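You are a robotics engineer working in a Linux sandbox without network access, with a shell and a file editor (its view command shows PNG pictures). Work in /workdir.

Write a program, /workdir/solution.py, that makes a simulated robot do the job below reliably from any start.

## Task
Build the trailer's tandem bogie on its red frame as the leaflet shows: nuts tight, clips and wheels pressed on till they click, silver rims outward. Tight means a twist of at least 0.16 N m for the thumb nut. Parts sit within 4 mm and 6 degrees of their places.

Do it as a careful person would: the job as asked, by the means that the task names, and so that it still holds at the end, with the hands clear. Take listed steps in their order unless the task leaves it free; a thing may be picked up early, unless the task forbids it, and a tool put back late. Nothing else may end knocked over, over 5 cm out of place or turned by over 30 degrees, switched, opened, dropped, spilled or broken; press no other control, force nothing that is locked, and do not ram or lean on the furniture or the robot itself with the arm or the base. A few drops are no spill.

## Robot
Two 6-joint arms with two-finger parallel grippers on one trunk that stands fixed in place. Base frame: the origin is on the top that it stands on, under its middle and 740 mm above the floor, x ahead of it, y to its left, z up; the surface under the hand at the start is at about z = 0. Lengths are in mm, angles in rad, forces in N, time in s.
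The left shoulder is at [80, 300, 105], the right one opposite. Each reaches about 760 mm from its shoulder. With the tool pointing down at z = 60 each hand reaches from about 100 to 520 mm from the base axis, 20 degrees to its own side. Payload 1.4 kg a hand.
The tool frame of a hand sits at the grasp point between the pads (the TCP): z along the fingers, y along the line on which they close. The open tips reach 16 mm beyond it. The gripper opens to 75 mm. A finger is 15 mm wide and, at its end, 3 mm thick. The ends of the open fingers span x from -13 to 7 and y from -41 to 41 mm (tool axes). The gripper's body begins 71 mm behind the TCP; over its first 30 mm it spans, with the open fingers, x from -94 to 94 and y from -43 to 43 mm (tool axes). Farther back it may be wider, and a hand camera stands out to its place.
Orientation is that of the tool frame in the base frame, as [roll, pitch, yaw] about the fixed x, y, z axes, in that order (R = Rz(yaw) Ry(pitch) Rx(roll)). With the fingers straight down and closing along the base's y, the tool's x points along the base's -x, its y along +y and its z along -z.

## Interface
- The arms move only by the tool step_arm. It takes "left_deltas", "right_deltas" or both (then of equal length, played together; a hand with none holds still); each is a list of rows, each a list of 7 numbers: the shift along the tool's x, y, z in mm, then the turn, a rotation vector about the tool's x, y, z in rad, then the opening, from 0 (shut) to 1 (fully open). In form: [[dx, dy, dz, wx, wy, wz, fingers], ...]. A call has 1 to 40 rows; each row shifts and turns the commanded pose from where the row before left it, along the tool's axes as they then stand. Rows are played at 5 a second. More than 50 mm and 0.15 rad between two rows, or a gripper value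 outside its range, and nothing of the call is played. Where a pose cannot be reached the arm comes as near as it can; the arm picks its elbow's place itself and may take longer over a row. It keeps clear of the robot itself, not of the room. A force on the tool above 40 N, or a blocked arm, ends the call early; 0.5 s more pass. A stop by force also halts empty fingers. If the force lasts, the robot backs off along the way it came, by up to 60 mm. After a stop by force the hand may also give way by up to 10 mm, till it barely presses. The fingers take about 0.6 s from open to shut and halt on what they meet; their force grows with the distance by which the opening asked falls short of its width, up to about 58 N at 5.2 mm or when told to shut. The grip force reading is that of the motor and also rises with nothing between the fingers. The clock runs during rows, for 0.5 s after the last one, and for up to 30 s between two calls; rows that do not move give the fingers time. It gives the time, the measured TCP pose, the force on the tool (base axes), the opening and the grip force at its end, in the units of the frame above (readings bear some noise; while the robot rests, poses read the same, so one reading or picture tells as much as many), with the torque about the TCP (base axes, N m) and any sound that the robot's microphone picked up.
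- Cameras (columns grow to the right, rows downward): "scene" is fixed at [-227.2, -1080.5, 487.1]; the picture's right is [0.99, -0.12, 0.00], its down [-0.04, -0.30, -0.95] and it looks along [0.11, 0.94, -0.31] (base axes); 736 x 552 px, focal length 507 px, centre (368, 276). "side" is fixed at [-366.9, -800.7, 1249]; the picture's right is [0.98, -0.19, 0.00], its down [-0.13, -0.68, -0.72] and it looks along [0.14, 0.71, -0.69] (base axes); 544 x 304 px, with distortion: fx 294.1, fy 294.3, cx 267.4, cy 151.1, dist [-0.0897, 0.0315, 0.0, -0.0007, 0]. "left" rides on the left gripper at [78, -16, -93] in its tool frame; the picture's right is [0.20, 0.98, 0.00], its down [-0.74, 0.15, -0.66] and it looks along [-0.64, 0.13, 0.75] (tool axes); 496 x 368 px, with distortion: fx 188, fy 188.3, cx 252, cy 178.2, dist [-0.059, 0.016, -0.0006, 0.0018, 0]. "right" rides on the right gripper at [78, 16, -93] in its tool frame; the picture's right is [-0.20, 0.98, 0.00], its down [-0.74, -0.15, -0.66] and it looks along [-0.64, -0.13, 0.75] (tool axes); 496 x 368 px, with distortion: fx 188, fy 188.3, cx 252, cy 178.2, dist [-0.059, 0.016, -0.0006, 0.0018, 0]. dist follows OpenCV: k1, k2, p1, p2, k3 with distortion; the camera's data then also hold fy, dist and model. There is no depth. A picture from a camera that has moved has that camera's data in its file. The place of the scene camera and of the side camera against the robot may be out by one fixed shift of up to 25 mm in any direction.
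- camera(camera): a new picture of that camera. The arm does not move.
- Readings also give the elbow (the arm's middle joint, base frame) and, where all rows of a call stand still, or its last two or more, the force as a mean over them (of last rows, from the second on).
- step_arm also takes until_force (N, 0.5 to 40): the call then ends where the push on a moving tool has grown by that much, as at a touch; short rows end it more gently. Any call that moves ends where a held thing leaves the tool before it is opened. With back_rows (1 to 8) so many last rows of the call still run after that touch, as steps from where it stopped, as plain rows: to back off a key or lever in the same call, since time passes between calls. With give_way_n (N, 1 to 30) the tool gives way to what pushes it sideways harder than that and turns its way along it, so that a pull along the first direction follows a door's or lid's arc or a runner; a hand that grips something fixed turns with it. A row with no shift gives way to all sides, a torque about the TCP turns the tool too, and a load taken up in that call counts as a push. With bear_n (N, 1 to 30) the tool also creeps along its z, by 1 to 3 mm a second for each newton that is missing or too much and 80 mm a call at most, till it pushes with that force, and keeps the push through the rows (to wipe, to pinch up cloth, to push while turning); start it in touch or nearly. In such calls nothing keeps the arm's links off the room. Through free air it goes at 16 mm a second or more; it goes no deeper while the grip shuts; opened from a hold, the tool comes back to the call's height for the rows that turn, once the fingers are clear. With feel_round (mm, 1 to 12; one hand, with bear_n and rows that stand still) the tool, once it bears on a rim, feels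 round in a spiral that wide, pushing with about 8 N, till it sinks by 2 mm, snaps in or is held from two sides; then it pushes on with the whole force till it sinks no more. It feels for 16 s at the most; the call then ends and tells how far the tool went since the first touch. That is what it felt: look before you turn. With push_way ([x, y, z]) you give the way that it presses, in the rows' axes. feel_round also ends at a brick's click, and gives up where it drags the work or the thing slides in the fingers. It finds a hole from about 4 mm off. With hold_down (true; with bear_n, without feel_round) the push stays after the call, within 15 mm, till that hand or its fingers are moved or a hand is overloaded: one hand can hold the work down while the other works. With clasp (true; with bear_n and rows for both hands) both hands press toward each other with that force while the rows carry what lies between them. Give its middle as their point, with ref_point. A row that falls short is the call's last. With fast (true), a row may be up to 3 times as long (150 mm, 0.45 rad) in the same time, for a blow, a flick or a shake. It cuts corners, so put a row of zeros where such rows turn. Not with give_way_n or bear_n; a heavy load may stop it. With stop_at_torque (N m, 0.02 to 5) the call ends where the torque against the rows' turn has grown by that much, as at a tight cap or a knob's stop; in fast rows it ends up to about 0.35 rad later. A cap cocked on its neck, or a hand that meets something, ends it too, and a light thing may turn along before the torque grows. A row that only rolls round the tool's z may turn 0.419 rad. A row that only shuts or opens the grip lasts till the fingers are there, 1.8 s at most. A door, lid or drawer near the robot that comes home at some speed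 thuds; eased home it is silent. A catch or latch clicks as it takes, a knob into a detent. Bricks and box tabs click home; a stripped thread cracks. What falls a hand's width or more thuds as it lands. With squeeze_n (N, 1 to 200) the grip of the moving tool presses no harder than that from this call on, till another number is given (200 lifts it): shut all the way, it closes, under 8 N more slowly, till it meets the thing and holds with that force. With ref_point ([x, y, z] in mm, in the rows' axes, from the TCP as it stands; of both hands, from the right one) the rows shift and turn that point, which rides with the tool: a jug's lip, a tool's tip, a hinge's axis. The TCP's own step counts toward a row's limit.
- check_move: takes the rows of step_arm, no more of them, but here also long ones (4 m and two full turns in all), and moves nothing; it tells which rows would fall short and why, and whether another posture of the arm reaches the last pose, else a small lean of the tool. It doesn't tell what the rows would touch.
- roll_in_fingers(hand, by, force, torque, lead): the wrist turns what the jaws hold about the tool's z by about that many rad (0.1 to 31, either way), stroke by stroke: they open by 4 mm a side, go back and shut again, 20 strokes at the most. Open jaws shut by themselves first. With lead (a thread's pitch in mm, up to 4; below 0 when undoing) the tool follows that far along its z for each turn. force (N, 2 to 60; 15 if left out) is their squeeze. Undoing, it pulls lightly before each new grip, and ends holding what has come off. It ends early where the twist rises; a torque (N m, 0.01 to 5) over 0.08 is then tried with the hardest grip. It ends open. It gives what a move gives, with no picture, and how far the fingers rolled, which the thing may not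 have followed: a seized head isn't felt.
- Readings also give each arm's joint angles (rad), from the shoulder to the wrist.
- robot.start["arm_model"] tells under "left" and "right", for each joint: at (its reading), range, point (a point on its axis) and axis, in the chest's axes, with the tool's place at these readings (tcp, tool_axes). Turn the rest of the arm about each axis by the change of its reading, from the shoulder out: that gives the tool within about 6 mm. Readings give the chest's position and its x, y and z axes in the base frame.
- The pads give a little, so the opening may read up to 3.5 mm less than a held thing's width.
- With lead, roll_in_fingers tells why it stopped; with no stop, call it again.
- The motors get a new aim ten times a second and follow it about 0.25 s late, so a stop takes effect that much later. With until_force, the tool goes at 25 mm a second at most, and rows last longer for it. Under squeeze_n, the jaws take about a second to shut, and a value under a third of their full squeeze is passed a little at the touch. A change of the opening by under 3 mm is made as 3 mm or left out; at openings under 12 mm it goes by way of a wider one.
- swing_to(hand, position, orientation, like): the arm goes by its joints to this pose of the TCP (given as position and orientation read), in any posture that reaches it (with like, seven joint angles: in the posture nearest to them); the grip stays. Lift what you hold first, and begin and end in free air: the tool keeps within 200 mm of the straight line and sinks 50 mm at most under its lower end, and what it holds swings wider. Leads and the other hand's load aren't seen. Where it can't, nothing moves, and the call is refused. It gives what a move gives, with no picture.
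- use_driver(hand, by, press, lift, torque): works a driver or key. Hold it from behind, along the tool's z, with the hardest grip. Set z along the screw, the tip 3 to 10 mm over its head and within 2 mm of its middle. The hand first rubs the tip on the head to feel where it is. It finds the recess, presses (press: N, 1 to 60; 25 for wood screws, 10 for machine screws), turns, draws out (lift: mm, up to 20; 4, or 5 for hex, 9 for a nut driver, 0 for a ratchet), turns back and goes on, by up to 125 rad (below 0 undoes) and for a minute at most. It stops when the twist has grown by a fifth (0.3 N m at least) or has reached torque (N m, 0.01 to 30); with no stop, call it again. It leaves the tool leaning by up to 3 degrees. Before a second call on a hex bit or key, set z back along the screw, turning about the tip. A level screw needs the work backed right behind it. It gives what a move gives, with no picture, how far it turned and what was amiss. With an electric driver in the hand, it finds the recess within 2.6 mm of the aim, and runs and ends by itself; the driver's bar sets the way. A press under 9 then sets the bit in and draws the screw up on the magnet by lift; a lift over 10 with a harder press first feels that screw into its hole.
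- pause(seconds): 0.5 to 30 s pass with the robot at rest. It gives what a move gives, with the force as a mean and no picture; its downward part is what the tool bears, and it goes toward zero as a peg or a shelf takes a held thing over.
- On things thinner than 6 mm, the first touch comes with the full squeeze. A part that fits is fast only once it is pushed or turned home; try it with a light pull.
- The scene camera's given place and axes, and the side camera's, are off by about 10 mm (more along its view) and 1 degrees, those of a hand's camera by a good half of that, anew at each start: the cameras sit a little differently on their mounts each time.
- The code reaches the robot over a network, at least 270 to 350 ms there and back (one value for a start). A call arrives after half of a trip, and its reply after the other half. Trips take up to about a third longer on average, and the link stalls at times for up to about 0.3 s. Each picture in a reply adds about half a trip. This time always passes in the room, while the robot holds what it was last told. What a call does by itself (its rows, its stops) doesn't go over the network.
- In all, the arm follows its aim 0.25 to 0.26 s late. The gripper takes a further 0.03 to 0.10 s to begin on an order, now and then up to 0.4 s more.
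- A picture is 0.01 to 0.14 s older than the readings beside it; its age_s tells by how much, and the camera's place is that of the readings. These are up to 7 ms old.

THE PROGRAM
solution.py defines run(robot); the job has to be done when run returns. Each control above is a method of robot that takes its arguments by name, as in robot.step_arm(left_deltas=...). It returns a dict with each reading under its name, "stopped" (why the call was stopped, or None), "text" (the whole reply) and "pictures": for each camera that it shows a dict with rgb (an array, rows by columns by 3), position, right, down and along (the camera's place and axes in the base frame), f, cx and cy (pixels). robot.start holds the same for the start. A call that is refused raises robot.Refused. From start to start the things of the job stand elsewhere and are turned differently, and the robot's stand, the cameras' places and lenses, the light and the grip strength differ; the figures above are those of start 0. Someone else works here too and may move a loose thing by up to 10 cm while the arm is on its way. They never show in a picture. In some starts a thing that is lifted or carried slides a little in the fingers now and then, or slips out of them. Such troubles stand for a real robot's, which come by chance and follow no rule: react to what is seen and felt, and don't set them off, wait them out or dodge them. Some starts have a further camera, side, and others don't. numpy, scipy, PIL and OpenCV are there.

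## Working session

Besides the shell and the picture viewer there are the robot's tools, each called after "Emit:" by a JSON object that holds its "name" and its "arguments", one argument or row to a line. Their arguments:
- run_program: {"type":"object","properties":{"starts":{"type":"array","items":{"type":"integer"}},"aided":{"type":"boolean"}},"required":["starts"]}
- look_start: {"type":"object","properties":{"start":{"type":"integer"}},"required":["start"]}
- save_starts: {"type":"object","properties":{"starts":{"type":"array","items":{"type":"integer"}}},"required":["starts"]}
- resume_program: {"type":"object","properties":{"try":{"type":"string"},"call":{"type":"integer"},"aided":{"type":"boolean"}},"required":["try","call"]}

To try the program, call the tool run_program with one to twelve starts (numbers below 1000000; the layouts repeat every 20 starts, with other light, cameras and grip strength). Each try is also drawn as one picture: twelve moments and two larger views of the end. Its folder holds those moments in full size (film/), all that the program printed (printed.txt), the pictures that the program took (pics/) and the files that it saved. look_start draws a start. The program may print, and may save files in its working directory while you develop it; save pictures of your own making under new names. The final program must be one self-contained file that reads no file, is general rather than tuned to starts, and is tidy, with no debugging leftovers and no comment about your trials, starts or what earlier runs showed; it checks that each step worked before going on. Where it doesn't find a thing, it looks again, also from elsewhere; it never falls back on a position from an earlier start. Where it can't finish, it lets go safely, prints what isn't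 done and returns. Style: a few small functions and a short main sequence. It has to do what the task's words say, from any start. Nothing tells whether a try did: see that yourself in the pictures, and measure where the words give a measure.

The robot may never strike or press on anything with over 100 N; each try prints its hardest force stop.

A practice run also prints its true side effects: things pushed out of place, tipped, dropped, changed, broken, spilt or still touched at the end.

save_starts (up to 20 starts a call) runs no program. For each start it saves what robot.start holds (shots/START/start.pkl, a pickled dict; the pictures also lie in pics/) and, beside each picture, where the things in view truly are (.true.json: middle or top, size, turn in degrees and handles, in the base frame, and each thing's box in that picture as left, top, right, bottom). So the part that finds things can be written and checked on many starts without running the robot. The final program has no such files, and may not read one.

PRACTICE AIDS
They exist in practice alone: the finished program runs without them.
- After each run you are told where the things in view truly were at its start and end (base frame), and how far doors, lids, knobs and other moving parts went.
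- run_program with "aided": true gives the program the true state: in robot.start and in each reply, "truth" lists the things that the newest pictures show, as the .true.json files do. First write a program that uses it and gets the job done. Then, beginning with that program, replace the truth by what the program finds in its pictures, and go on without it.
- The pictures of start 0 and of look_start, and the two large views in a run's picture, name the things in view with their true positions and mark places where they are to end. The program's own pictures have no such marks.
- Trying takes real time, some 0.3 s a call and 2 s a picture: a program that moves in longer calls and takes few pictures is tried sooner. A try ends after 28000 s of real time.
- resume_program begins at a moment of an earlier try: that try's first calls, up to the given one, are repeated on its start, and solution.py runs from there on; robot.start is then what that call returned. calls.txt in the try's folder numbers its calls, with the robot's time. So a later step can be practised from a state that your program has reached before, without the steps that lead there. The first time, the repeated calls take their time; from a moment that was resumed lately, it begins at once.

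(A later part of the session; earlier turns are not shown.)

```bash
cd /workdir/src; cat i_planning* f_heights*
```

```text
# ---------------------------------------------------------------- choosing grips

DOWN = turn(Y, np.pi)
RELAY, HOPELESS = 12, 60
Grip = namedtuple("Grip", "width mounts slant")
STROKE_STEP = 7.5 * DEG
WEDGE = shift([21, 0, -9]) @ DOWN @ shift(-TIP)
TOPPLES = {-2: 3, -1: .7, 0: 0, 1: .7, 2: 3}


def hand_costs(bench, arm, room, tools, widths, play):
    """What it costs to grip or let go at a row of tool poses, and the poses, raised where the fingers need it."""
    cost, tools = arm.strain(tools), tools.copy()
    for other, T in bench.shunned:
        alike = (length(place(tools) - place(T)) < 25) & ((tools[:, :3, :3] * T[:3, :3]).sum((1, 2)) > 2.93)
        cost += 8 * (alike & (other is arm))
    k = np.isfinite(cost)
    lift, crowding = room.crowding(tools[k], np.broadcast_to(widths, cost.shape)[k])
    cost[k] += np.where(lift <= play, crowding + lift / 3, np.inf)
    tools[k, 2, 3] += lift
    return cost, tools


def grip_costs(bench, arm, room, kind, poses, grips, widths, usable, play):
    """For each pose of a part and each grip: the cost and the tool pose of the best way that its symmetry allows."""
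    sunk = shift(np.outer(bottom(kind.shape, poses).clip(None, 0), Z))[:, None, None]
    tools = (inv(sunk) @ poses[:, None, None])[:, None] @ kind.symmetries[:, None, None] @ grips
    cost = np.full(tools.shape[:-2], np.inf)
    k = usable & (tools[..., 2, 2] < -.35) & (abs(tools[..., 2, 1]) < .72)
    cost[k], tools[k] = hand_costs(bench, arm, room, tools[k], np.broadcast_to(widths[:, None], k.shape)[k], play)
    cost += 25 * tools[..., 2, 1] ** 2
    best = cost.argmin(1)[:, None]
    return np.take_along_axis(cost, best, 1)[:, 0], sunk @ np.take_along_axis(tools, best[..., None, None], 1)[:, 0]


def seat_costs(bench, arm, room, kind, seats, grips, widths, usable):
    """The same for mounting a part, which has to come to its seat from the right side."""
    poses = bench.frame @ kind.seats[seats]
    cost, tools = grip_costs(bench, arm, room, kind, poses, grips, widths, usable, kind.play[1] - 2)
    for k, pose in enumerate(poses):
        away = shift(entry(kind, pose))
        cost[k] += arm.strain(away @ tools[k], 10) * (1 if kind is CLIP else .5)
        cost[k] += (2 - above(room.near, apply(away @ pose, kind.shape.skin(400)[0])).min()).clip(0) * 2
    return cost, tools


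def entry(kind, seat):
    """From a seat to where a part begins its way onto it."""
    return kind.entry * (seat[:3, 2] if kind is WHEEL else Z)


def free_spots(taken, radius):
    """Bare places on the table, well apart, the roomiest and most central first."""
    gaps = cv2.distanceTransform((taken == 0).astype(np.uint8), cv2.DIST_L2, 5)
    points = box(np.arange(170, 480, 10), np.arange(-360, 361, 10), [0])
    gap = gaps[tuple((points[:, :2] - MAP_CORNER).astype(int).T)]
    order = np.argsort(length(points - 270 * X) / 2 - gap.clip(0, radius + 30) * 3)
    spots = []
    for point in points[order][gap[order] > 25]:
        if len(spots) < 10 and all(length(point - other) > 65 for other in spots):
            spots.append(point)
    return spots


class Plan:
    """What each grip on a part of some kind still costs on its way to each free seat, if need be by way of the table."""

    def __init__(self, bench, kind):
        self.bench, self.kind, self.seats = bench, kind, bench.free_seats(kind)
        self.stops = np.zeros((0, 4, 4))
        self.onward = self.mount_costs(self.seats, [])
        if bench.margin and (self.onward.min((1, 2, 3)) > HOPELESS - RELAY - 5).any():
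            raise NoRoom(f"no room to put the {kind.name} on")

    def mount_costs(self, seats, taken):
        """The costs by seat, arm, grip and approach, with some further seats taken."""
        bench, kind = self.bench, self.kind
        things = bench.things(*bench.loose(kind)) + [(kind.shape, bench.frame @ kind.seats[k]) for k in taken]
        room, mounting = Room(bench.terrain, things), kind.usable & (np.arange(len(kind.grips)) < 2)[:, None]
        return np.stack([seat_costs(bench, arm, room, kind, seats, kind.grips, kind.widths, mounting)[0]
                         for arm in bench.arms], 1)

    def urgency(self):
        """How much dearer each seat gets if it is left till last."""
        last = [self.mount_costs([k], set(self.seats) - {k}).min() for k in self.seats]
        return (np.minimum(last, HOPELESS) - self.onward.min((1, 2, 3))).clip(0, 30)

    def pick_costs(self, arm, room, poses):
        kind = self.kind
        return grip_costs(self.bench, arm, room, kind, poses, kind.grips, kind.widths, kind.usable, kind.play[0])

    def add_stops(self):
        """Allows for setting the part down, and gripping it anew."""
        kind, room, stops, risks = self.kind, self.bench.room(), [], []
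        seats = self.bench.frame @ kind.seats[self.seats]
        taken = np.maximum(room.wide, widened(stamp([(kind.shape, shift(entry(kind, T)) @ T) for T in seats]), 25))
        for spot, (k, rest) in itertools.product(free_spots(taken, kind.shape.radius), enumerate(kind.rests)):
            flat = kind.round and abs(rest[2, 2]) > .9
            poses = lying(*spot[:2], np.arange(0, 360, 360 if flat else 20) * DEG) @ levelled(kind, rest)
            poses = poses[(above(taken, apply(poses, kind.shape.skin(400)[0]) * [1, 1, 0]) == 0).all(1)]
            stops.append(poses)
            risks += [RELAY + (0 if k == 0 else 20 if kind.round else 4)] * len(poses)
        if risks:
            picks = np.stack([np.concatenate([self.pick_costs(arm, room, poses)[0] for poses in stops if len(poses)])
                              for arm in self.bench.arms], 1)
            drops = np.min([np.roll(picks, k, -1) + cost for k, cost in self.topples().items()], 0)
            for _ in range(3):
                self.values = (picks + self.onward[:, None]).min((2, 3, 4)) + risks
                self.onward = np.minimum(self.onward, (drops + self.values[..., None, None, None]).min(1))
            self.stops = np.concatenate(stops)

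    def topples(self):
        """By how many steps of approach a part may be let go aslant, and at what cost."""
        return {0: 0} if self.kind in (WHEEL, AXLE) else TOPPLES


def choose_pick(bench, kind):
    """The part, arm, tool pose and grip of the best next pick; the last two are None where there is no grip."""
    plan, parts = Plan(bench, kind), bench.loose(kind)
    picks = [[plan.pick_costs(arm, bench.room(part), part.pose[None]) for arm in bench.arms] for part in parts]
    costs = np.array([[cost[0] + (arm is not bench.busy) * .3 for (cost, _), arm in zip(row, bench.arms)] for row in picks])
    entries = np.array([place(T) + entry(kind, T) for T in bench.frame @ kind.seats[plan.seats]])
    near = np.array([length(entries - place(part.pose)) < 2.6 * kind.shape.radius for part in parts])
    delay = 6 * (near.sum(0) - near) - plan.urgency()
    for widen in (plan.add_stops, None):
        totals = (costs[:, None] + plan.onward).clip(0, HOPELESS)
        best = totals.min((2, 3, 4))
        p, s = min(zip(*linear_sum_assignment(best)), key=lambda pair: best[pair] + delay[pair])
        if best[p, s] < RELAY + 5 or not widen:
            break
        widen()
    log("choose", kind.name, best.round(1).tolist(), "stops", len(plan.stops), delay[p].round(), p, plan.seats[s])  #D
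    parts[p].bound = plan.seats[s]
    if best[p, s] == HOPELESS:
        return parts[p], *choose_awkward_pick(bench, parts[p])
    a, g, k = np.unravel_index(totals[p, s].argmin(), totals.shape[2:])
    return parts[p], bench.arms[a], picks[p][a][1][0, g, k], Grip(kind.widths[g], g < 2, 0)


def choose_awkward_pick(bench, part):
    """For a part that offers no proper grip, one off centre, or one aslant that will do to lay it down elsewhere."""
    kind, room, options = part.kind, bench.room(part), []
    twists = [(0, -4), (0, 4), *((slant * DEG, 0) for slant in (-45, -30, -15, 15, 30, 45))]
    for arm, (slant, aside) in itertools.product(bench.arms, twists):
        grips, widths = kind.grips @ shift(PAD) @ turn(X, slant) @ shift(aside * X - PAD), kind.widths + 5 * bool(slant)
        cost, tools = grip_costs(bench, arm, room, kind, part.pose[None], grips, widths, kind.usable, 5 if slant else 3)
        _, g, k = np.unravel_index(cost.argmin(), cost.shape)
        grasp = Grip(widths[g], g < 2 and not slant, slant)
        options.append((cost[0, g, k] + 5 * abs(slant) + g // 2 * 2, arm, tools[0, g, k], grasp))
    cost, *best = min(options, key=lambda option: option[0])
    log("awkward", round(cost, 1), best[2])  #D
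    return best if cost < HOPELESS else (bench.nearest_arm(place(part.pose)), None, None)


def choose_drop(bench, arm):
    """Where the held part goes: its seat and the tool pose there, or None and a tool pose over the table."""
    part, grip, width = arm.part, inv(arm.held), np.array([arm.grasp.width])
    kind, room = part.kind, bench.room()
    mounts = arm.grasp.mounts and kind is bench.unfinished()[0]
    direct, tool = seat_costs(bench, arm, room, kind, [part.bound], grip[None, None], width, mounts)
    if direct.item() < RELAY + 5:
        return part.bound, tool[0, 0, 0]
    plan = Plan(bench, kind)
    plan.add_stops()
    if len(plan.stops):
        steps, extra = np.array(list(plan.topples().items())).T
        grips = grip @ shift(PAD) @ turn(Y, steps * 2 * np.pi / APPROACHES) @ shift(-PAD)
        cost, tools = grip_costs(bench, arm, room, kind, plan.stops, grips[None], width, True, 8)
        cost = cost[:, 0] + extra + plan.values[plan.seats.index(part.bound), :, None].clip(0, HOPELESS)
        n, k = np.unravel_index(cost.argmin(), cost.shape)
        log("drop", round(direct.item(), 1), round(cost[n, k], 1), show(plan.stops[n]), steps[k])  #D
        if cost[n, k] < direct.item():
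            return None, tools[n, 0, k]
    if np.isinf(direct.item()):
        raise NoRoom(f"no place for the {kind.name}")
    return part.bound, tool[0, 0, 0]


def choose_tipping(bench, wheel):
    """An arm, its tool pose beside a flat wheel, and the tool poses that tip the wheel upright over a free spot."""
    plan, room, options = Plan(bench, WHEEL), bench.room(wheel), []
    plan.add_stops()
    around, angles = turn(Z, np.arange(0, 360, 10) * DEG), np.linspace(0, 84, 13) * DEG
    heights = 43 * np.sin(angles) + 13 * np.cos(angles) + 6 + 16 * ramp(angles, 60 * DEG, 84 * DEG)
    spots = shift(place(plan.stops[plan.stops[:, 2, 2] > .9]) * [1, 1, 0])
    paths = (spots[:, None] @ around).reshape(-1, 1, 4, 4) @ shift(np.outer(heights, Z)) @ turn(Y, -angles) @ WEDGE
    tight = (7 - above(room.wide, apply(paths, BODY_POINTS)).min((1, 2))).clip(0)
    tools = wheel.pose @ (SAME if wheel.pose[2, 2] > 0 else FLIP) @ around @ shift(9 * X) @ WEDGE
    for arm in bench.arms if len(paths) else ():
        first = hand_costs(bench, arm, room, tools, WIDEST - 9, 0)[0]
        first += hand_costs(bench, arm, room, tools @ shift(13 * X), WIDEST - 9, 0)[0]
        then = arm.strain(paths).max(1) + 2 * tight
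        options.append((first.min() + then.min(), arm, tools[first.argmin()], paths[then.argmin()]))
    cost, *best = min(options, key=lambda option: option[0], default=[np.inf])
    log("tipping", round(cost, 1), len(spots), *([show(best[1]), show(best[2][-1])] if best else []))  #D
    if cost > HOPELESS:
        raise NoRoom("no room to stand the wheel up")
    return best


def viewpoint(bench, arm, point, radius, wanted, earlier):
    """A tool pose from which the camera sees a point well: from about a wanted side, and not as before."""
    room = bench.room()
    yaw, tilt, gap = box(np.arange(0, 360, 15) * DEG, np.arange(-45, 46, 15) * DEG, (0, 25, 60, 110)).T
    tools = shift(point) @ turn(Z, yaw) @ DOWN @ turn(Y, tilt) @ shift(-np.outer(gap + 45 + .6 * radius, Z) - 10 * X)
    cost, tools = hand_costs(bench, arm, room, shift(-12 * Z) @ tools, WIDEST - CLEARANCE, 0)
    tools = shift(12 * Z) @ tools
    sights = unit(place(tools @ arm.mount) - point)
    rays = point + sights[:, None] * np.arange(radius + 10, 150, 5)[:, None]
    cost = cost + gap / 25 - 8 * sights @ wanted + 5 * (above(room.known, rays) < 0).any(1)
    cost += 15 * ramp(above(room.berth, apply(tools, BODY_POINTS)).min(1), 15, -10)
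    for view in earlier:
        cost += 8 * ramp(sights @ unit(place(view.pose) - point), .7, 1)
    if np.isinf(cost.min()):
        raise NoRoom("no view of it")
    return tools[cost.argmin()]


def choose_stroke(bench, nut):
    """The arm and the tool poses for the longest easy clockwise stroke on a nut."""
    room, options = bench.room(nut), []
    for arm, tilt in itertools.product(bench.arms, np.arange(-40, 41, 10) * DEG):
        tools = shift(place(nut.pose)) @ turn(Z, -np.arange(96) * STROKE_STEP) @ DOWN @ turn(Y, tilt) @ shift(-PAD)
        cost, _ = hand_costs(bench, arm, room, tools, NUT.widths[0], 0)
        good = (cost[1:] < 6.5) & (cost[:-1] < 6.5) & (abs(np.diff(arm.joints(tools), axis=0)).max(1) < .5)
        for first in range(48):
            steps = min(np.argmin(np.r_[good[first:], False]), 28)
            merit = np.log(steps + 1e-3) * 3 - cost[first:first + steps + 1].mean() - 4 * abs(tilt) - .3 * (arm is not bench.busy)
            options.append((merit, steps, arm, tools[first:first + steps + 1]))
    _, steps, arm, tools = max(options, key=lambda option: option[0])
    log("stroke", arm.side, steps, round(_, 1), show(tools[0]))  #D
    if steps < 3:
        raise NoRoom("no room to turn the nut")
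    return arm, tools


def cheapest(bench, room, tools, width, extra):
    """The best arm and tool pose of several, the pose given from the frame."""
    costs = np.array([hand_costs(bench, arm, room, tools, width, 0)[0] + extra + (arm is not bench.busy) for arm in bench.arms])
    a, k = np.unravel_index(costs.argmin(), costs.shape)
    log("cheapest", bench.arms[a].side, round(costs.min(), 1), show(tools[k]))  #D
    if np.isinf(costs.min()):
        raise NoRoom("no room for the hand")
    return bench.arms[a], inv(bench.frame) @ tools[k]


def choose_press(bench, clip):
    """The arm and tool pose that have the shut fingertips over a clip, and the soft wrist right above them.

    Fingers whose backs face the brake drum keep off it."""
    yaw, tilt = box(np.arange(0, 360, 15) * DEG, np.arange(-29, -4, 4) * DEG).T
    tools, outward = turn(Z, yaw) @ DOWN @ turn(Y, tilt) @ shift(-TIP), bench.frame[:3, 0] * np.sign(CLIP.seats[clip.seat, 0, 3])
    facing = ramp(-tools[:, :3, 0] @ outward, -.2, .6)
    tools = shift(place(clip.pose) + 12 * Z - 3 * np.outer(facing, outward)) @ tools
    return cheapest(bench, bench.room(clip), tools, 0, 25 * abs(tilt + (13 + 6 * facing) * DEG) + 15 * facing)


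def choose_pinch(bench, wheel):
    """The arm and tool pose that have one finger outside a wheel and the other behind the spring, beside the axle."""
    flip, tilt, aside = box((0, np.pi), np.arange(-50, 51, 5) * DEG, (13.2, 15, 17)).T
    middle = wheel.pose @ shift(-15.5 * Z) @ turn(X, np.pi / 2) @ turn(Z, flip)
    tools = middle @ turn(Y, tilt) @ shift(-np.outer(aside, X) - 9 * Z)
    return cheapest(bench, bench.room(), tools, WIDEST - CLEARANCE, aside / 2 + 3 * abs(tilt))


def choose_site(bench):
    """A pose of the frame near its own that leaves the wheels a free way on to the axles; None if its own does."""
    moves = box(np.arange(-44, 45, 4), np.arange(-44, 45, 4), np.arange(-10, 11, 5) * DEG)
    moves = moves[(abs(length(moves[:, :2]) - 29) < 14) | ~moves.any(1)]
    sites = nudge(bench.frame, moves @ np.eye(6)[[0, 1, 5]]).astype(np.float32)
    ways = [shift(k * entry(WHEEL, T)) @ T for T in WHEEL.seats for k in (0, .5, 1)]
    wheels = apply(sites, np.concatenate([apply(T, WHEEL.shape.skin(400)[0]) for T in ways]))
    plate = apply(sites, box(np.linspace(-55, 55, 23), np.linspace(-125, 125, 51), [0]))
    others = np.maximum(bench.terrain, stamp(bench.things()[1:]))
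    cost = length(moves[:, :2]) / 50 + 4 * abs(moves[:, 2]) + 3.2 * moves.any(1)
    cost += 14 * ramp(apply(sites, place(np.array(ways)))[..., 0].max(1), 505, 605)
    for margin, toll in (0, 4), (4, 2), (9, 1):
        cost += toll * ramp(-above(widened(bench.terrain, margin), wheels).min(1), -2, 4)
        cost += toll * ramp((above(widened(others, margin), plate) < 0).sum(1), 0, 4)
    log("site", round(cost[~moves.any(1)][0], 1), round(cost.min(), 1), moves[cost.argmin()] / [1, 1, DEG])  #D
    return sites[cost.argmin()].astype(float) if moves[cost.argmin()].any() else None


def choose_hold(bench, site):
    """The arm and tool pose that grip the frame's middle cross member, and can take it to a site."""
    flip, tilt, aside = box((0, np.pi), np.arange(-45, 21, 5) * DEG, np.arange(-12, 13, 4)).T
    grips = turn(Z, flip) @ DOWN @ shift(np.outer(aside, X) - 18 * Z) @ turn(Y, tilt) @ shift(-PAD)
    extra = np.min([arm.strain(site @ grips) for arm in bench.arms], 0) + abs(aside) / 8
    return cheapest(bench, bench.room(), bench.frame @ grips, 14, extra)
# ---------------------------------------------------------------- what stands in the way

MAP_CORNER, MAP_SIZE = np.array([-200, -720]), (1000, 1440)
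LEVELS = np.array([0, 6, 12, 20, 28, 40, 55, 75, 100, 130, 170, 255], np.uint8)
BOARD = 10
CLEARANCE = 14


def carve(views):
    """A map of heights by the millimetre: the lowest level through which the views see wood, or a board's."""
    ground = np.dstack([np.moveaxis(np.mgrid[2:MAP_SIZE[0]:4, 2:MAP_SIZE[1]:4], 0, -1) + MAP_CORNER,
                        np.zeros(np.array(MAP_SIZE) // 4)]).astype(np.float32)
    votes, voters = np.zeros((2,) + LEVELS.shape + ground.shape[:2])
    votes[-1], tan = 2, 0
    for view in views:
        wood = cv2.erode(view.tan, np.ones((3, 3))).ravel()
        for k in np.flatnonzero(LEVELS < place(view.pose)[2] - 40):
            seen = apply((inv(view.pose) @ shift(LEVELS[k] * Z)).astype(np.float32), ground)
            cells = view.cells(seen)
            near = view.clear.ravel()[cells] & (seen[..., 2] > 20) & ((seen ** 2).sum(-1) < 520 ** 2)
            voters[k] += near
            votes[k] += near & (wood[cells] > 0)
            tan = tan + wood[cells] * near * float(k == 1)
    tan = (tan / votes[1].clip(1)).astype(np.uint8)
    boards = (cv2.medianBlur(tan, 3) > cv2.medianBlur(np.maximum(tan, 85), 51) + 18.) * np.uint8(BOARD)
    boards = cv2.morphologyEx(boards, cv2.MORPH_OPEN, np.ones((7, 7)))
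    heights = np.maximum(LEVELS[(votes >= np.maximum(2, .4 * voters)).argmax(0)], boards)
    return cv2.resize(cv2.medianBlur(heights, 3), MAP_SIZE[::-1], interpolation=cv2.INTER_NEAREST)


def open_up(heights):
    """What shows no wood is the robot's foot in front, the floor at the left, and the leaning leaflet at the back."""
    front = heights[:110 - MAP_CORNER[0]]
    front[front > 40] = 40
    bare = (heights[100 - MAP_CORNER[0]:600 - MAP_CORNER[0]] == 0).mean(0) > .5
    heights[:, np.flatnonzero(bare).max(initial=1100) - 12:] = 0
    back = heights[470 - MAP_CORNER[0]:, -340 - MAP_CORNER[1]:340 - MAP_CORNER[1]]
    tall = cv2.morphologyEx((back > 90).astype(np.uint8), cv2.MORPH_CLOSE, np.ones((5, 61)))
    depth = np.maximum.accumulate(cv2.morphologyEx(tall, cv2.MORPH_OPEN, np.ones((5, 61)))).cumsum(0)
    back[depth > 0] = (8 + 2.1 * depth[depth > 0]).clip(0, 255)


def stamp(things):
    """The map of the heights of (shape, pose) pairs."""
    heights = np.zeros(MAP_SIZE, np.uint8)
    solids = [apply(T, hull.points) for shape, T in things for hull in shape.hulls]
    for corners in sorted(solids, key=lambda corners: corners[:, 2].max()):
        rim = cv2.convexHull(((corners[:, :2] - MAP_CORNER)[:, ::-1] * 16).astype(np.int32))
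        cv2.fillConvexPoly(heights, rim, round(np.clip(corners[:, 2].max(), 1, 255)), shift=4)
    return heights


def widened(heights, by):
    return cv2.dilate(heights, np.ones((2 * by + 1,) * 2))


def above(heights, points):
    """How far each point lies above a map."""
    i, j = np.moveaxis((points[..., :2] + (.5 - MAP_CORNER).astype(points.dtype)).astype(np.int32), -1, 0)
    return points[..., 2] - heights[i.clip(0, MAP_SIZE[0] - 1), j.clip(0, MAP_SIZE[1] - 1)]


class Room:
    """The heights of the known things, bare and with a wide berth, and of everything with a small and a wide margin."""

    def __init__(self, terrain, things):
        self.known = stamp(things)
        self.near = widened(np.maximum(terrain, self.known), 2)
        self.wide = widened(self.near, 10)
        self.berth = np.maximum(self.wide, widened(self.known, 32))

    def crowding(self, tools, opening):
        """By how much the fingers must stay above these tool poses, and what the closeness of things costs."""
        tools = tools.astype(np.float32)
        fingers = apply(tools, np.concatenate([finger_points(opening), finger_points(opening + CLEARANCE)], -2))
        lift = (1 - above(self.known, fingers)).max(-1).clip(0)
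        close = (-above(self.near, fingers).min(-1) - lift).clip(0)
        body = apply(tools, BODY_POINTS)
        known, near, wide = (above(heights, body).min(-1) + lift for heights in (self.known, self.near, self.wide))
        cost = close / 2.5 + (12 - wide).clip(0, 36) / 4 - near.clip(None, 0) / 1.5
        return lift, np.where((known > 3) & (near > -25), cost, np.inf)
```

```bash
cd /workdir/src; cat b_shapes* c_vision*
```

```text
# ---------------------------------------------------------------- shapes

RED, DARK, GREY, LIGHT, BRASS, ORANGE, ANY, GROOVE = range(8)


def box(*values):
    """Every combination of the values, one to a row: from three pairs, the corners of a box."""
    return np.array(list(itertools.product(*values)), float)


def lathe(*rings, sides=32):
    """The corners of a round body about z, from its (radius, z) rings."""
    a = np.arange(sides) * 2 * np.pi / sides
    return np.concatenate([np.c_[r * np.cos(a), r * np.sin(a), 0 * a + z] for r, z in rings])


class Shape:
    """A body of convex (corners, paint) solids, with points along its edges and on its faces."""

    def __init__(self, *solids, mirror=False):
        self.members, self.mirror = [(self, np.eye(4))], mirror
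        self.hulls = [ConvexHull(corners) for corners, _ in solids]
        self.paints = np.array([paint for _, paint in solids])
        planes = [np.unique(hull.equations.round(5), axis=0) for hull in self.hulls]
        self.planes = np.array([np.resize(p, (max(map(len, planes)), 4)) for p in planes], np.float32)
        self.corners = np.concatenate([hull.points for hull in self.hulls])
        self.radius = length(self.corners).max()
        self.grain = np.sqrt(sum(hull.area for hull in self.hulls) / 500)
        self.edges = self.edge_points(np.clip(self.radius / 25, 1.5, 3))

    def outside(self, points, owner):
        """Which points of the owners' surfaces are neither buried in another solid nor a mere seam."""
        gap = (self.planes[..., :3] @ points.T.astype(np.float32) + self.planes[..., 3:]).max(1)
        gap[owner, np.arange(len(owner))] = 1
        return (gap > np.where(self.paints[:, None] == self.paints[owner], .02, -.02)).all(0)

    def edge_points(self, step):
        """Rows of: point, direction times length, the normals of the two faces, paint."""
        rows = []
        for k, hull in enumerate(self.hulls):
            for f, j in np.argwhere(hull.neighbors > np.arange(len(hull.neighbors))[:, None]):
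                first, second = hull.equations[[f, hull.neighbors[f, j]], :3]
                if first @ second < .9999:
                    a, b = hull.points[np.delete(hull.simplices[f], j)]
                    n = max(1, round(length(b - a) / step))
                    rows += [[*(a + (b - a) * (i + .5) / n), *(b - a) / n, *first, *second, k] for i in range(n)]
        rows = np.array(rows)
        rows = rows[self.outside(rows[:, :3], rows[:, 12].astype(int))]
        rows[:, 12] = self.paints[rows[:, 12].astype(int)]
        return rows

    @cache
    def skin(self, count=9000):
        """Points spread over the faces, their paints and their normals."""
        triangles = np.concatenate([hull.points[hull.simplices] for hull in self.hulls])
        owner = np.repeat(np.arange(len(self.hulls)), [len(hull.simplices) for hull in self.hulls])
        area = np.cumsum(length(np.cross(triangles[:, 1] - triangles[:, 0], triangles[:, 2] - triangles[:, 0])))
        k = np.arange(count) + .5
        which = np.searchsorted(area, k / count * area[-1])
        a, b = np.sqrt(k * .7548777 % 1), k * .5698403 % 1
        points = (np.c_[1 - a, a * (1 - b), a * b][..., None] * triangles[which]).sum(1)
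        keep = self.outside(points, owner[which])
        normals = np.concatenate([hull.equations[:, :3] for hull in self.hulls])
        return points[keep], self.paints[owner[which][keep]], normals[which][keep]

    def depth(self, points):
        """How deep points lie within the body; negative outside."""
        gaps = self.planes[..., :3] @ points.reshape(-1, 3).T.astype(np.float32) + self.planes[..., 3:]
        return -gaps.max(1).min(0).reshape(points.shape[:-1])

    def hides(self, eye, points, slack=.15):
        """Which points the body hides from the eye."""
        hidden = to_segment(np.zeros(3), eye, points) < self.radius + 3
        points = points[hidden]
        gap = self.planes[..., :3] @ points.T.astype(np.float32) + self.planes[..., 3:] + np.float32(slack)
        slope = self.planes[..., :3] @ (eye - points).T.astype(np.float32)
        entering = slope < -1e-4
        t = -gap / np.where(entering, slope, np.maximum(slope, 1e-4))
        hidden[hidden] = (np.where(entering, t, 0).max(1).clip(0) < np.where(entering, 1, t).min(1)).any(0)
        return hidden


class Assembly:
    """Shapes at fixed poses to one another, to be fitted as one."""

    def __init__(self, members):
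        self.members = members
        self.edges = np.concatenate([shape.edges for shape, _ in members])
        poses = np.concatenate([np.broadcast_to(T, (len(shape.edges), 4, 4)) for shape, T in members])
        self.edges[:, :12] = (self.edges[:, :12].reshape(-1, 4, 3) @ poses[:, :3, :3].swapaxes(1, 2)).reshape(-1, 12)
        self.edges[:, :3] += place(poses)

    def hides(self, eye, points, slack):
        return np.any([shape.hides(apply(inv(T), [eye])[0], apply(inv(T), points), slack) for shape, T in self.members], 0)


def frame_shape():
    solids = [(box((-55, 55), (-125, 125), (0, 8)), GREY)]
    solids += [(box((-34, 34), (y - 5.9, y + 5.9), (8, 23.5)), RED) for y in (-105.5, 0, 105.5)]
    for x in (-34, 34):
        solids += [(box((x - 4.9, x + 4.9), (-115, 115), (8, 25.8)), RED),
                   (np.r_[box((x - 10, x + 10), (-34, 34), [25.8]), box((x - 10, x + 10), (-20, 20), [40])], RED),
                   (lathe((3, 40), (3, 69.2), sides=16) + x * X, ANY)]
        solids += [(box((x + 8 * s, x + 10 * s), (-20, 20), (40, 46.2)), RED) for s in (-1, 1)]
    return Shape(*solids)


def spring_shape():
    leaves = (27.5, -11, -7), (37, -7, -4), (48, -4, -1), (64, -1, 1)
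    solids = [(box((-7, 7), (-y, y), z), DARK) for y, *z in leaves] + [(lathe((3.6, .9), (3.6, 1.05), sides=16), DARK)]
    for s in (-1, 1):
        solids.append((box((-7.3, 7.3), (24 * s, 27.5 * s), (-11, 1.3)), LIGHT))
        solids += [(np.r_[box((-7, 7), (5.75 * e, 8.25 * e), (1, 9)), box((-7, 7), (7.2 * e, 8.25 * e), [11.4])]
                    + 52.4 * s * Y, LIGHT) for e in (-1, 1)]
    return Shape(*solids)


def ring_shape(radius, half, hole, side, face, mirror):
    solids = [(lathe((radius, .05 - half), (radius, half - .05)), side)]
    for s in (-1, 1):
        solids += [(lathe((radius, s * (half - .1)), (radius, s * half)), face),
                   (lathe((hole, s * (half - .1)), (hole, s * (half + .3)), sides=16), DARK)]
    return Shape(*solids, mirror=mirror)


def axle_shape():
    solids = [(box((-4.8, 4.8), (-4.8, 4.8), (-43, 43)), DARK)]
    for s in (-1, 1):
        solids += [(lathe((7, 43 * s), (16, 46 * s), (16, 59 * s)), LIGHT),
                   (lathe((3, 59 * s), (3, 86 * s), sides=12), GREY)]
    return Shape(*solids)


def clip_shape():
    legs = [(box((-7, 7), (9 * s, 12 * s), (-7.5, 4.5)), ORANGE) for s in (-1, 1)]
    return Shape((box((-7, 7), (-12, 12), (4.5, 7.5)), ORANGE), *legs)


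def wheel_shape(*offsets):
    solids = [(lathe((32, -13), (40.6, -12.3), (43, -10), (43, 10), (40.6, 12.3), (32, 13), sides=40), DARK)]
    for s in (-1, 1):
        solids += [(lathe((21, 12 * s), (21, 13.3 * s)), ANY), (lathe((4, 12 * s), (4, 13.6 * s), sides=16), DARK)]
    shape = Shape(*[(corners + z * Z, paint) for z in offsets for corners, paint in solids])
    grooves = lathe(*[(43, z + 5.1 * k) for z in offsets for k in (-1.5, -.5, .5, 1.5)], sides=135)
    out = grooves * [1, 1, 0] / 43
    shape.edges = np.r_[shape.edges, np.c_[grooves, 2 * np.cross(Z, out), out, out, np.full(len(out), GROOVE)]]
    return shape


FINGER_RINGS = (16, 7, -4.4, 0, 2.8), (-11, 7.1, -28.5, .8, 7.5), (-56, 7, -68, 3.75, 26.5)
FINGER = np.array([box(x, (inner, outer), [z]) for z, *x, inner, outer in FINGER_RINGS])
BODY_POINTS = np.concatenate([box(np.linspace(-94, 94, 9), np.linspace(-43, 43, 5), [-71]),
                              box([-102], (-20, 0, 20), [-58]),
                              box((-94, 100), (-40, -20, 0, 20, 40), [-115]),
                              lathe((40, -166), (40, -240), sides=8) - 44 * X])
PAD, TIP = np.array([1, 0, 12]), np.array([7, 0, 16])
WIDEST = 75


def finger_ring(z):
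    """Points round a finger at some height. Its back counts as one straight slope."""
    inner, outer = (np.interp(-z, -FINGER[:, 0, 2], FINGER[:, k, 1]) for k in (0, 1))
    back = -4.4 - 1.17 * (16 - z)
    side = np.linspace(7, back, 5 if z > 15 else 3 if z > -15 else 5)
    return np.r_[box(side, [outer], [z]), box((7, back), [inner], [z]), [[back, (inner + outer) / 2, z]]]


FINGER_POINTS = np.concatenate([box((-1.5, 1.3, 4.2), [0], [16]), *map(finger_ring, np.r_[16:-15:-4.5, -18:-57:-7.5])])


def finger_points(opening):
    """Points on both fingers in the tool frame, for each opening."""
    one = FINGER_POINTS + np.multiply.outer(opening, Y / 2)[..., None, :]
    return np.concatenate([one, one * [1, -1, 1]], -2)


@cache
def hand_shape(opening):
    """The fingers in the tool frame, with the edges that stand free of the gripper's body."""
    shape = Shape(*[((np.concatenate(FINGER[k:k + 2]) + opening / 2 * Y) * [1, s, 1], DARK) for k in (0, 1) for s in (-1, 1)])
    shape.edges = shape.edges[shape.edges[:, 2] > -42]
    return shape


class Kind:
    """One sort of part, about its own middle.

    A grip is (point between the pads, closing axis, width); the hand may come from any side of that axis,
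    and the first grip is the one to mount it with. A part comes to its seat from "entry" mm away. "play" is how
    far the hand may stay above its planned height in picking, and how far the part may stop short of its seat."""

    def __init__(self, name, shape, paint, grips, seats, rests, flips, turns, entry, play):
        self.name, self.shape, self.paint, self.entry, self.play = name, shape, paint, entry, play
        self.seats, self.rests, self.round = np.array(seats), np.array(rests), turns > 2
        self.symmetries = np.concatenate([turn(Z, np.arange(turns) * 2 * np.pi / turns) @ F for F in (SAME, *flips)])
        self.widths = np.array([width for *_, width in grips for _ in (1, -1)], float)
        around = turn(Y, np.arange(APPROACHES) * 2 * np.pi / APPROACHES) @ shift(-PAD)
        self.grips = np.array([shift(point) @ ONTO[np.argmax(axis)] @ side @ around
                               for point, axis, _ in grips for side in (SAME, turn(Z, np.pi))])
        fingers = apply(self.grips, finger_points(self.widths + 2)[:, None])
        self.usable = (shape.depth(fingers) < 0).all(-1)


SAME, FLIP, ON_X, ON_Y = np.eye(4), turn(X, np.pi), turn(Y, -np.pi / 2), turn(X, np.pi / 2)
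ONTO = turn(Z, np.pi / 2), SAME, ON_Y
APPROACHES = 36
RAILS, AXLES, AXLE_HEIGHT = (-34, 34), (-52.4, 52.4), 57

FRAME = frame_shape()
SPRING = Kind("leaf spring", spring_shape(), DARK,
              [((0, 0, -3), X, 14), ((0, 0, -5), Z, 12)] + [((0, y, 10.7), Y, 16.5) for y in AXLES],
              [shift([x, 0, 51]) for x in RAILS], (SAME, ON_X, FLIP), [], 2, 38, (3, 9.5))
WASHER = Kind("washer", ring_shape(9, 4, 3.5, ANY, LIGHT, True), LIGHT, [((0, 0, 0), Y, 18)],
              [shift([x, 0, 56]) for x in RAILS], (SAME, ON_Y), [FLIP], 24, 27, (4, 6))
NUT = Kind("thumb nut", ring_shape(12.5, 5.4, 3.3, BRASS, BRASS, False), BRASS, [((0, 0, 0), Y, 25)],
           [shift([x, 0, 65.5]) for x in RAILS], (SAME, ON_Y), [], 24, 18, (4, 6.8))
AXLE = Kind("axle", axle_shape(), DARK, [((0, 0, 0), X, 10)],
            [shift([0, y, AXLE_HEIGHT]) @ turn(Z, np.pi / 2) @ ON_Y for y in AXLES], [ON_Y], [FLIP], 4, 21, (4, 8.5))
CLIP = Kind("clip", clip_shape(), ORANGE, [((0, 0, 1), Y, 24), ((0, 0, 1), X, 14)],
            [shift([x, y, 60]) for x in RAILS for y in AXLES], (SAME, ON_X, ON_Y, FLIP), [], 2, 19, (4, 6))
WHEEL = Kind("wheel", wheel_shape(0), DARK, [((0, 25, 0), Z, 26)],
             [shift([72 * s, y, AXLE_HEIGHT]) @ turn(Z, s * np.pi / 2) @ ON_Y for s in (-1, 1) for y in AXLES],
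             (ON_Y, SAME), [], 18, 40, (4, 8))
SPRING.usable[4:] &= apply(SPRING.grips[4:], FINGER_POINTS)[..., 2].min(-1) > 3.3
WHEEL.usable &= WHEEL.grips[..., 1, 2] < -.8
KINDS = SPRING, WASHER, NUT, AXLE, CLIP, WHEEL
CRADLE, CRADLED, CRADLE_FLOOR = Shape((box((-22, 22), (-40, 40), (0, 22)), ANY)), (-28.7, 28.7), 7
PAIR = copy(WHEEL)
PAIR.shape, PAIR.rests = wheel_shape(*CRADLED), WHEEL.rests[:1]
# ---------------------------------------------------------------- pictures and shape fitting

def ramp(x, low, high):
    return np.clip((x - low) / (high - low), 0, 1)


def sample(image, uv, kind=cv2.INTER_CUBIC):
    return cv2.remap(image, uv.astype(np.float32), None, kind)


class View:
    """An undistorted picture of a hand camera, with how much each pixel looks like each paint."""
    SIZE = 544, 408

    def __init__(self, arm, picture, q, opening):
        self.arm, self.q, self.opening = arm, q, round(opening, 1)
        self.f, self.centre = picture["f"], np.array(self.SIZE) / 2
        K = [[self.f, 0, picture["cx"] - .5], [0, picture.get("fy", self.f), picture["cy"] - .5], [0, 0, 1]]
        plain = [[self.f, 0, self.centre[0]], [0, self.f, self.centre[1]], [0, 0, 1]]
        uv = cv2.initUndistortRectifyMap(np.array(K), np.array(picture.get("dist", np.zeros(5)), float), None,
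                                         np.array(plain), self.SIZE, cv2.CV_32FC2)[0]
        self.rgb = sample(np.ascontiguousarray(picture["rgb"]), uv)
        self.inside = ((uv > 2) & (uv < np.array(picture["rgb"].shape[1::-1]) - 3)).all(-1)
        self.inside[[0, -1]] = self.inside[:, [0, -1]] = False
        self.develop()

    def develop(self):
        """Takes over the arm's calibration."""
        self.pose = self.arm.tool(self.q) @ self.arm.mount
        bodies = [hull.points for hull in hand_shape(self.opening).hulls] + GRIPPER_BODY
        self.clear = self.inside & ~self.cover([apply(inv(self.arm.mount), body) for body in bodies], 2)
        self.read_paints()

    def cover(self, bodies, grow):
        """The pixels behind convex bodies that are given in the camera's frame."""
        mask = np.zeros(self.SIZE[::-1], np.uint8)
        for corners in bodies:
            cv2.fillConvexPoly(mask, cv2.convexHull(self.pixels(corners).round().astype(np.int32)), 1)
        return cv2.dilate(mask, np.ones((2 * grow + 1,) * 2)) > 0

    def read_paints(self):
        """Maps from -100 (unlike a paint) to 100, and of how tan the wood is; 0 where the picture doesn't tell."""
        log = np.log(cv2.GaussianBlur(self.rgb, (0, 0), .7).astype(np.float32) + 6)
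        tones = np.stack([log[..., 1], log[..., 0] - log[..., 1], log[..., 1] - log[..., 2]])
        wood = self.clear & (abs(tones[1] - .17) < .13) & (abs(tones[2] - .34) < .2)
        if wood.sum() > 5000:
            self.arm.wood.append(np.median(tones[:, wood], 1))
        usual = np.r_[self.arm.wood[-1][0], np.median(self.arm.wood, 0)[1:] - [.14, .25]].astype(np.float32)
        light, warm, yellow = tones - usual[:, None, None]
        tan, hue = (warm + yellow) / 2, warm / yellow.clip(.1)
        grey = ramp(tan, .14, .06)
        hole = ramp(cv2.morphologyEx(light, cv2.MORPH_BLACKHAT, np.ones((13, 13))), .4, .8) * ramp(light, -.2, -.6)
        dark = np.max([grey * ramp(light, -.15, -.45), ramp(light, -1, -1.4) * ramp(tan, .35, .2), hole], 0)
        maps = np.stack([ramp(warm, .45, .75) * ramp(hue, 1.8, 2.8),
                         dark,
                         grey,
                         grey * ramp(light, -.6, -.3),
                         ramp(yellow, .5, .8) * ramp(hue, .52, .42),
                         ramp(warm, .35, .5) * ramp(yellow, .45, .65) * ramp(hue, .42, .52)])
        self.maps = (maps * 200 - 100).astype(np.int8) * self.clear
        self.tan = np.where(self.clear & (tan > .11) & (tan < .45) & (light > -1.1), tan * 500, 0).astype(np.uint8)

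    def pixels(self, points):
        """Where points given in the camera's frame show."""
        return points[..., :2] * (self.f / np.maximum(points[..., 2:], 5)) + self.centre.astype(points.dtype)

    def cells(self, points):
        """The flat indices of those pixels; the picture's border for what is out of view."""
        u, v = np.moveaxis((self.pixels(points) + .5).astype(np.int32), -1, 0)
        return v.clip(0, self.SIZE[1] - 1) * self.SIZE[0] + u.clip(0, self.SIZE[0] - 1)


GRIPPER_BODY = [box((-75, -12), (-46, 46), (-150, -54))]


def sphere_points(n):
    z = 1 - (2 * np.arange(n) + 1) / n
    a = np.arange(n) * np.pi * (3 - 5 ** .5)
    return np.c_[np.sqrt(1 - z * z) * np.cos(a), np.sqrt(1 - z * z) * np.sin(a), z]


SIGHTS = sphere_points(400)
INNER, OUTER = 130, 70
WITHIN = (np.arange(INNER + OUTER) < INNER).astype(np.float32)


@cache
def templates(shape):
    """For each line of sight: points that show the shape's paints, then points just around it; and what they mirror."""
    points, paints, normals = shape.skin()
    paints = np.where(shape.mirror & (paints == ANY), LIGHT, paints)
    cell = shape.grain / 2
    size = int(2 * shape.radius / cell) + 12
    out = []
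    for sight in SIGHTS:
        across = unit(np.cross(sight, [.6, .8, 0]))
        axes = np.array([across, np.cross(sight, across), sight])
        order = np.argsort(points @ sight)
        ij = (points[order] @ axes[:2].T / cell + size / 2).astype(int)
        front = np.full((size, size), -1, np.float32)
        front[ij[:, 0], ij[:, 1]] = order
        body = cv2.morphologyEx((front >= 0).astype(np.uint8), cv2.MORPH_CLOSE, np.ones((2, 2))) | (front >= 0)
        front[paints[front.astype(int)] == ANY] = -1
        near = cv2.dilate(front, np.ones((7, 7)))
        inner, outer = front[front >= 0].astype(int), np.argwhere((near >= 0) & (body == 0))
        inner = inner[np.argsort(paints[inner], kind="stable")]
        weight = np.cumsum(np.bincount(paints[inner])[paints[inner]] ** -.45)
        inner = inner[np.searchsorted(weight, (np.arange(INNER) + .5) / INNER * weight[-1])]
        outer = outer[np.linspace(0, len(outer) - 1, OUTER).astype(int)]
        beside = near[outer[:, 0], outer[:, 1]].astype(int)
        around = np.c_[(outer + .5 - size / 2) * cell, points[beside] @ sight] @ axes
        both = np.r_[inner, beside]
        out.append(np.c_[np.r_[points[inner], around], paints[both], 2 * normals[both] * (normals[both] @ sight)[:, None] - sight])
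    out = np.array(out, np.float32)
    return out[..., :3].copy(), out[..., 3].astype(np.int32), out[..., 4:]


def likeness(shape, poses, views):
    """For each pose, the sum over the views of how well the paints fit: 1 for a perfect one.

    A mirror shows its paint only where it reflects what is overhead; elsewhere it looks like the table."""
    total = 0
    for view, (member, offset) in itertools.product(views, shape.members):
        points, paints, glints = templates(member)
        M = (inv(view.pose) @ poses @ offset).astype(np.float32)
        sight = (place(inv(M)) @ SIGHTS.T).argmax(-1)
        fits = view.maps.ravel()[paints[sight] * view.clear.size + view.cells(apply(M, points[sight]))]
        shows, lacks = WITHIN, 1 - WITHIN
        if member.mirror:
            shows = WITHIN * ramp((glints[sight] @ (poses @ offset)[:, 2, :3, None])[..., 0], -.2, .3)
            lacks = (1 - shows) * (paints[sight] == LIGHT)
        weights = shows / (shows.sum(-1, keepdims=True) + 1) - lacks / lacks.sum(-1, keepdims=True)
        total = total + (fits * weights).sum(-1) / 200 * member.grain
    return total / sum(member.grain for member, _ in shape.members)


def climb(shape, T, views, spread, rounds=7, count=120):
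    """The pose near T with the best likeness, by a cloud of poses that draws together."""
    mean, root = np.zeros(6), np.diag(spread)
    for _ in range(rounds):
        x = mean + RNG.standard_normal((count, len(root))) @ root
        best = x[np.argsort(-likeness(shape, nudge(T, x), views))[:count // 8]]
        root = np.linalg.qr(np.r_[(best - best.mean(0)) * np.sqrt(.75 / len(best)), root * .5], "r")
        mean = best.mean(0)
    return nudge(T, mean)


def outline(shape, T, view, screens):
    """The shape's visible edge points: place in the camera's frame, pixel, outward normal, weight."""
    M = inv(view.pose) @ T
    eye, e = place(inv(M)), shape.edges
    sight = unit(eye - e[:, :3])
    first, second = (e[:, 6:9] * sight).sum(1), (e[:, 9:12] * sight).sum(1)
    rim = first * second < 0
    crease = ((e[:, 6:9] * e[:, 9:12]).sum(1) < .6) & (np.minimum(first, second) > .1)
    groove = (e[:, 12] == GROOVE) & (first > .3) & (length(eye - e[:, :3]) < 150)
    keep = (rim | crease | groove) & view.clear.ravel()[view.cells(apply(M, e[:, :3]))]
    for other, pose in [(shape, T), *screens]:
        A = inv(pose)
        keep[keep] = ~other.hides(place(A @ view.pose), apply(A @ T, e[keep, :3]), .15 if pose is T else -.5)
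    e = e[keep]
    points = apply(M, e[:, :3])
    uv = view.pixels(points)
    along, out = (view.pixels(points + d @ M[:3, :3].T * .01) - uv for d in (e[:, 3:6], e[:, 6:9] + e[:, 9:12]))
    normal = unit(along[:, ::-1] * [-1, 1])
    normal *= np.where((normal * out).sum(1) < 0, -1, 1)[:, None]
    return points, uv, normal, np.minimum(length(along) * 100, 3), e[:, 12].astype(int), rim[keep]


def edge_offsets(view, uv, normal, paint, rim, reach):
    """How far along its normal the likeliest edge in the picture lies from each point, and how clear it is."""
    s = np.arange(-reach - 1.5, reach + 1.6, .5)
    at = uv[:, None] + s[:, None] * normal[:, None]
    side = (normal[:, ::-1] * [-.7, .7])[:, None]
    image = view.rgb.astype(np.float32)
    colour = sample(image, at) + sample(image, at + side) + sample(image, at - side)
    slope = length(colour[:, 3:] - colour[:, :-3]) / 4.5
    dip = gaussian_filter1d(colour[:, 1:-2] + colour[:, 2:-1], 1.6, axis=1, order=2).sum(-1).clip(0)
    slope = np.where((paint == GROOVE)[:, None], dip / 2, slope)
    s = (s[4:-1] + s[1:-4]) / 2
    before, here, after = slope[:, :-2], slope[:, 1:-1], slope[:, 2:]
    merit = np.sqrt(here) * (here > before) * (here >= after) * np.exp(-(s / reach) ** 2)
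    u, v = np.moveaxis((at + .5).astype(int), -1, 0)
    fits = view.maps[paint.clip(0, ANY - 1)[:, None], v.clip(0, view.SIZE[1] - 1), u.clip(0, view.SIZE[0] - 1)]
    within, beyond = fits[:, :-5] / 200 + .5, fits[:, 5:] / 200 + .5
    merit *= np.where((paint >= ANY)[:, None], 1, (.3 + within) * np.where(rim[:, None], 1.4 - beyond, 1))
    pick = np.arange(len(uv)), merit.argmax(1)
    a, b, c = before[pick], here[pick], after[pick]
    return s[pick[1]] + .25 * (a - c) / np.minimum(a - 2 * b + c, -1e-6), ramp(b, 2, 10) * (merit[pick] > 0)


def edge_terms(shape, T, view, reach, screens=()):
    """The normal equations for a nudge of T towards the picture's edges; edge length found, and expected."""
    points, uv, normal, weight, paint, rim = outline(shape, T, view, screens)
    if len(uv) < 6:
        return np.zeros((6, 6)), np.zeros(6), 0, 0
    offset, clearness = edge_offsets(view, uv, normal, paint, rim, reach)
    pull = np.c_[normal, -(normal * points[:, :2]).sum(1) / points[:, 2]] * view.f / points[:, 2:] @ view.pose[:3, :3].T
    J = np.c_[pull, np.cross(apply(view.pose, points) - place(T), pull)]
    w = weight * clearness / (1 + (4 * offset / reach) ** 2) ** 2
    return J.T @ (J * w[:, None]), J.T @ (w * offset), weight @ (clearness * np.exp(-(offset / 1.2) ** 2)), weight.sum()


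def refine(sightings, T, doubt, expected=None, reaches=(5, 4, 3, 2, 2), screens=()):
    """Fits a pose to the edges in (shape, view) pairs, loosely held at the expected pose by its six doubts.

    Returns the pose, the share of the edges that was found, and what the pictures alone tell of the pose."""
    expected = T if expected is None else expected
    for reach in reaches:
        H, g, found, total = map(sum, zip(*[edge_terms(shape, T, view, reach, screens) for shape, view in sightings]))
        back = difference(expected, T)
        hold = 1 / (np.square(doubt) + back ** 2 / 4)
        T = nudge(T, np.linalg.solve(H + np.diag(hold), g + hold * back))
    return T, found / max(total, 10), H


def best_fit(sightings, starts, doubt, expected, screens=(), toll=.02):
    """The best fit from several starts, and its share; straying from the expected pose costs a toll."""
    fits = [refine(sightings, T, doubt, expected, (4, 3, 2, 2, 2), screens)[:2] for T in starts]
    return max(fits, key=lambda fit: fit[1] - toll * length(difference(fit[0], expected) / doubts(1, 5)))
```

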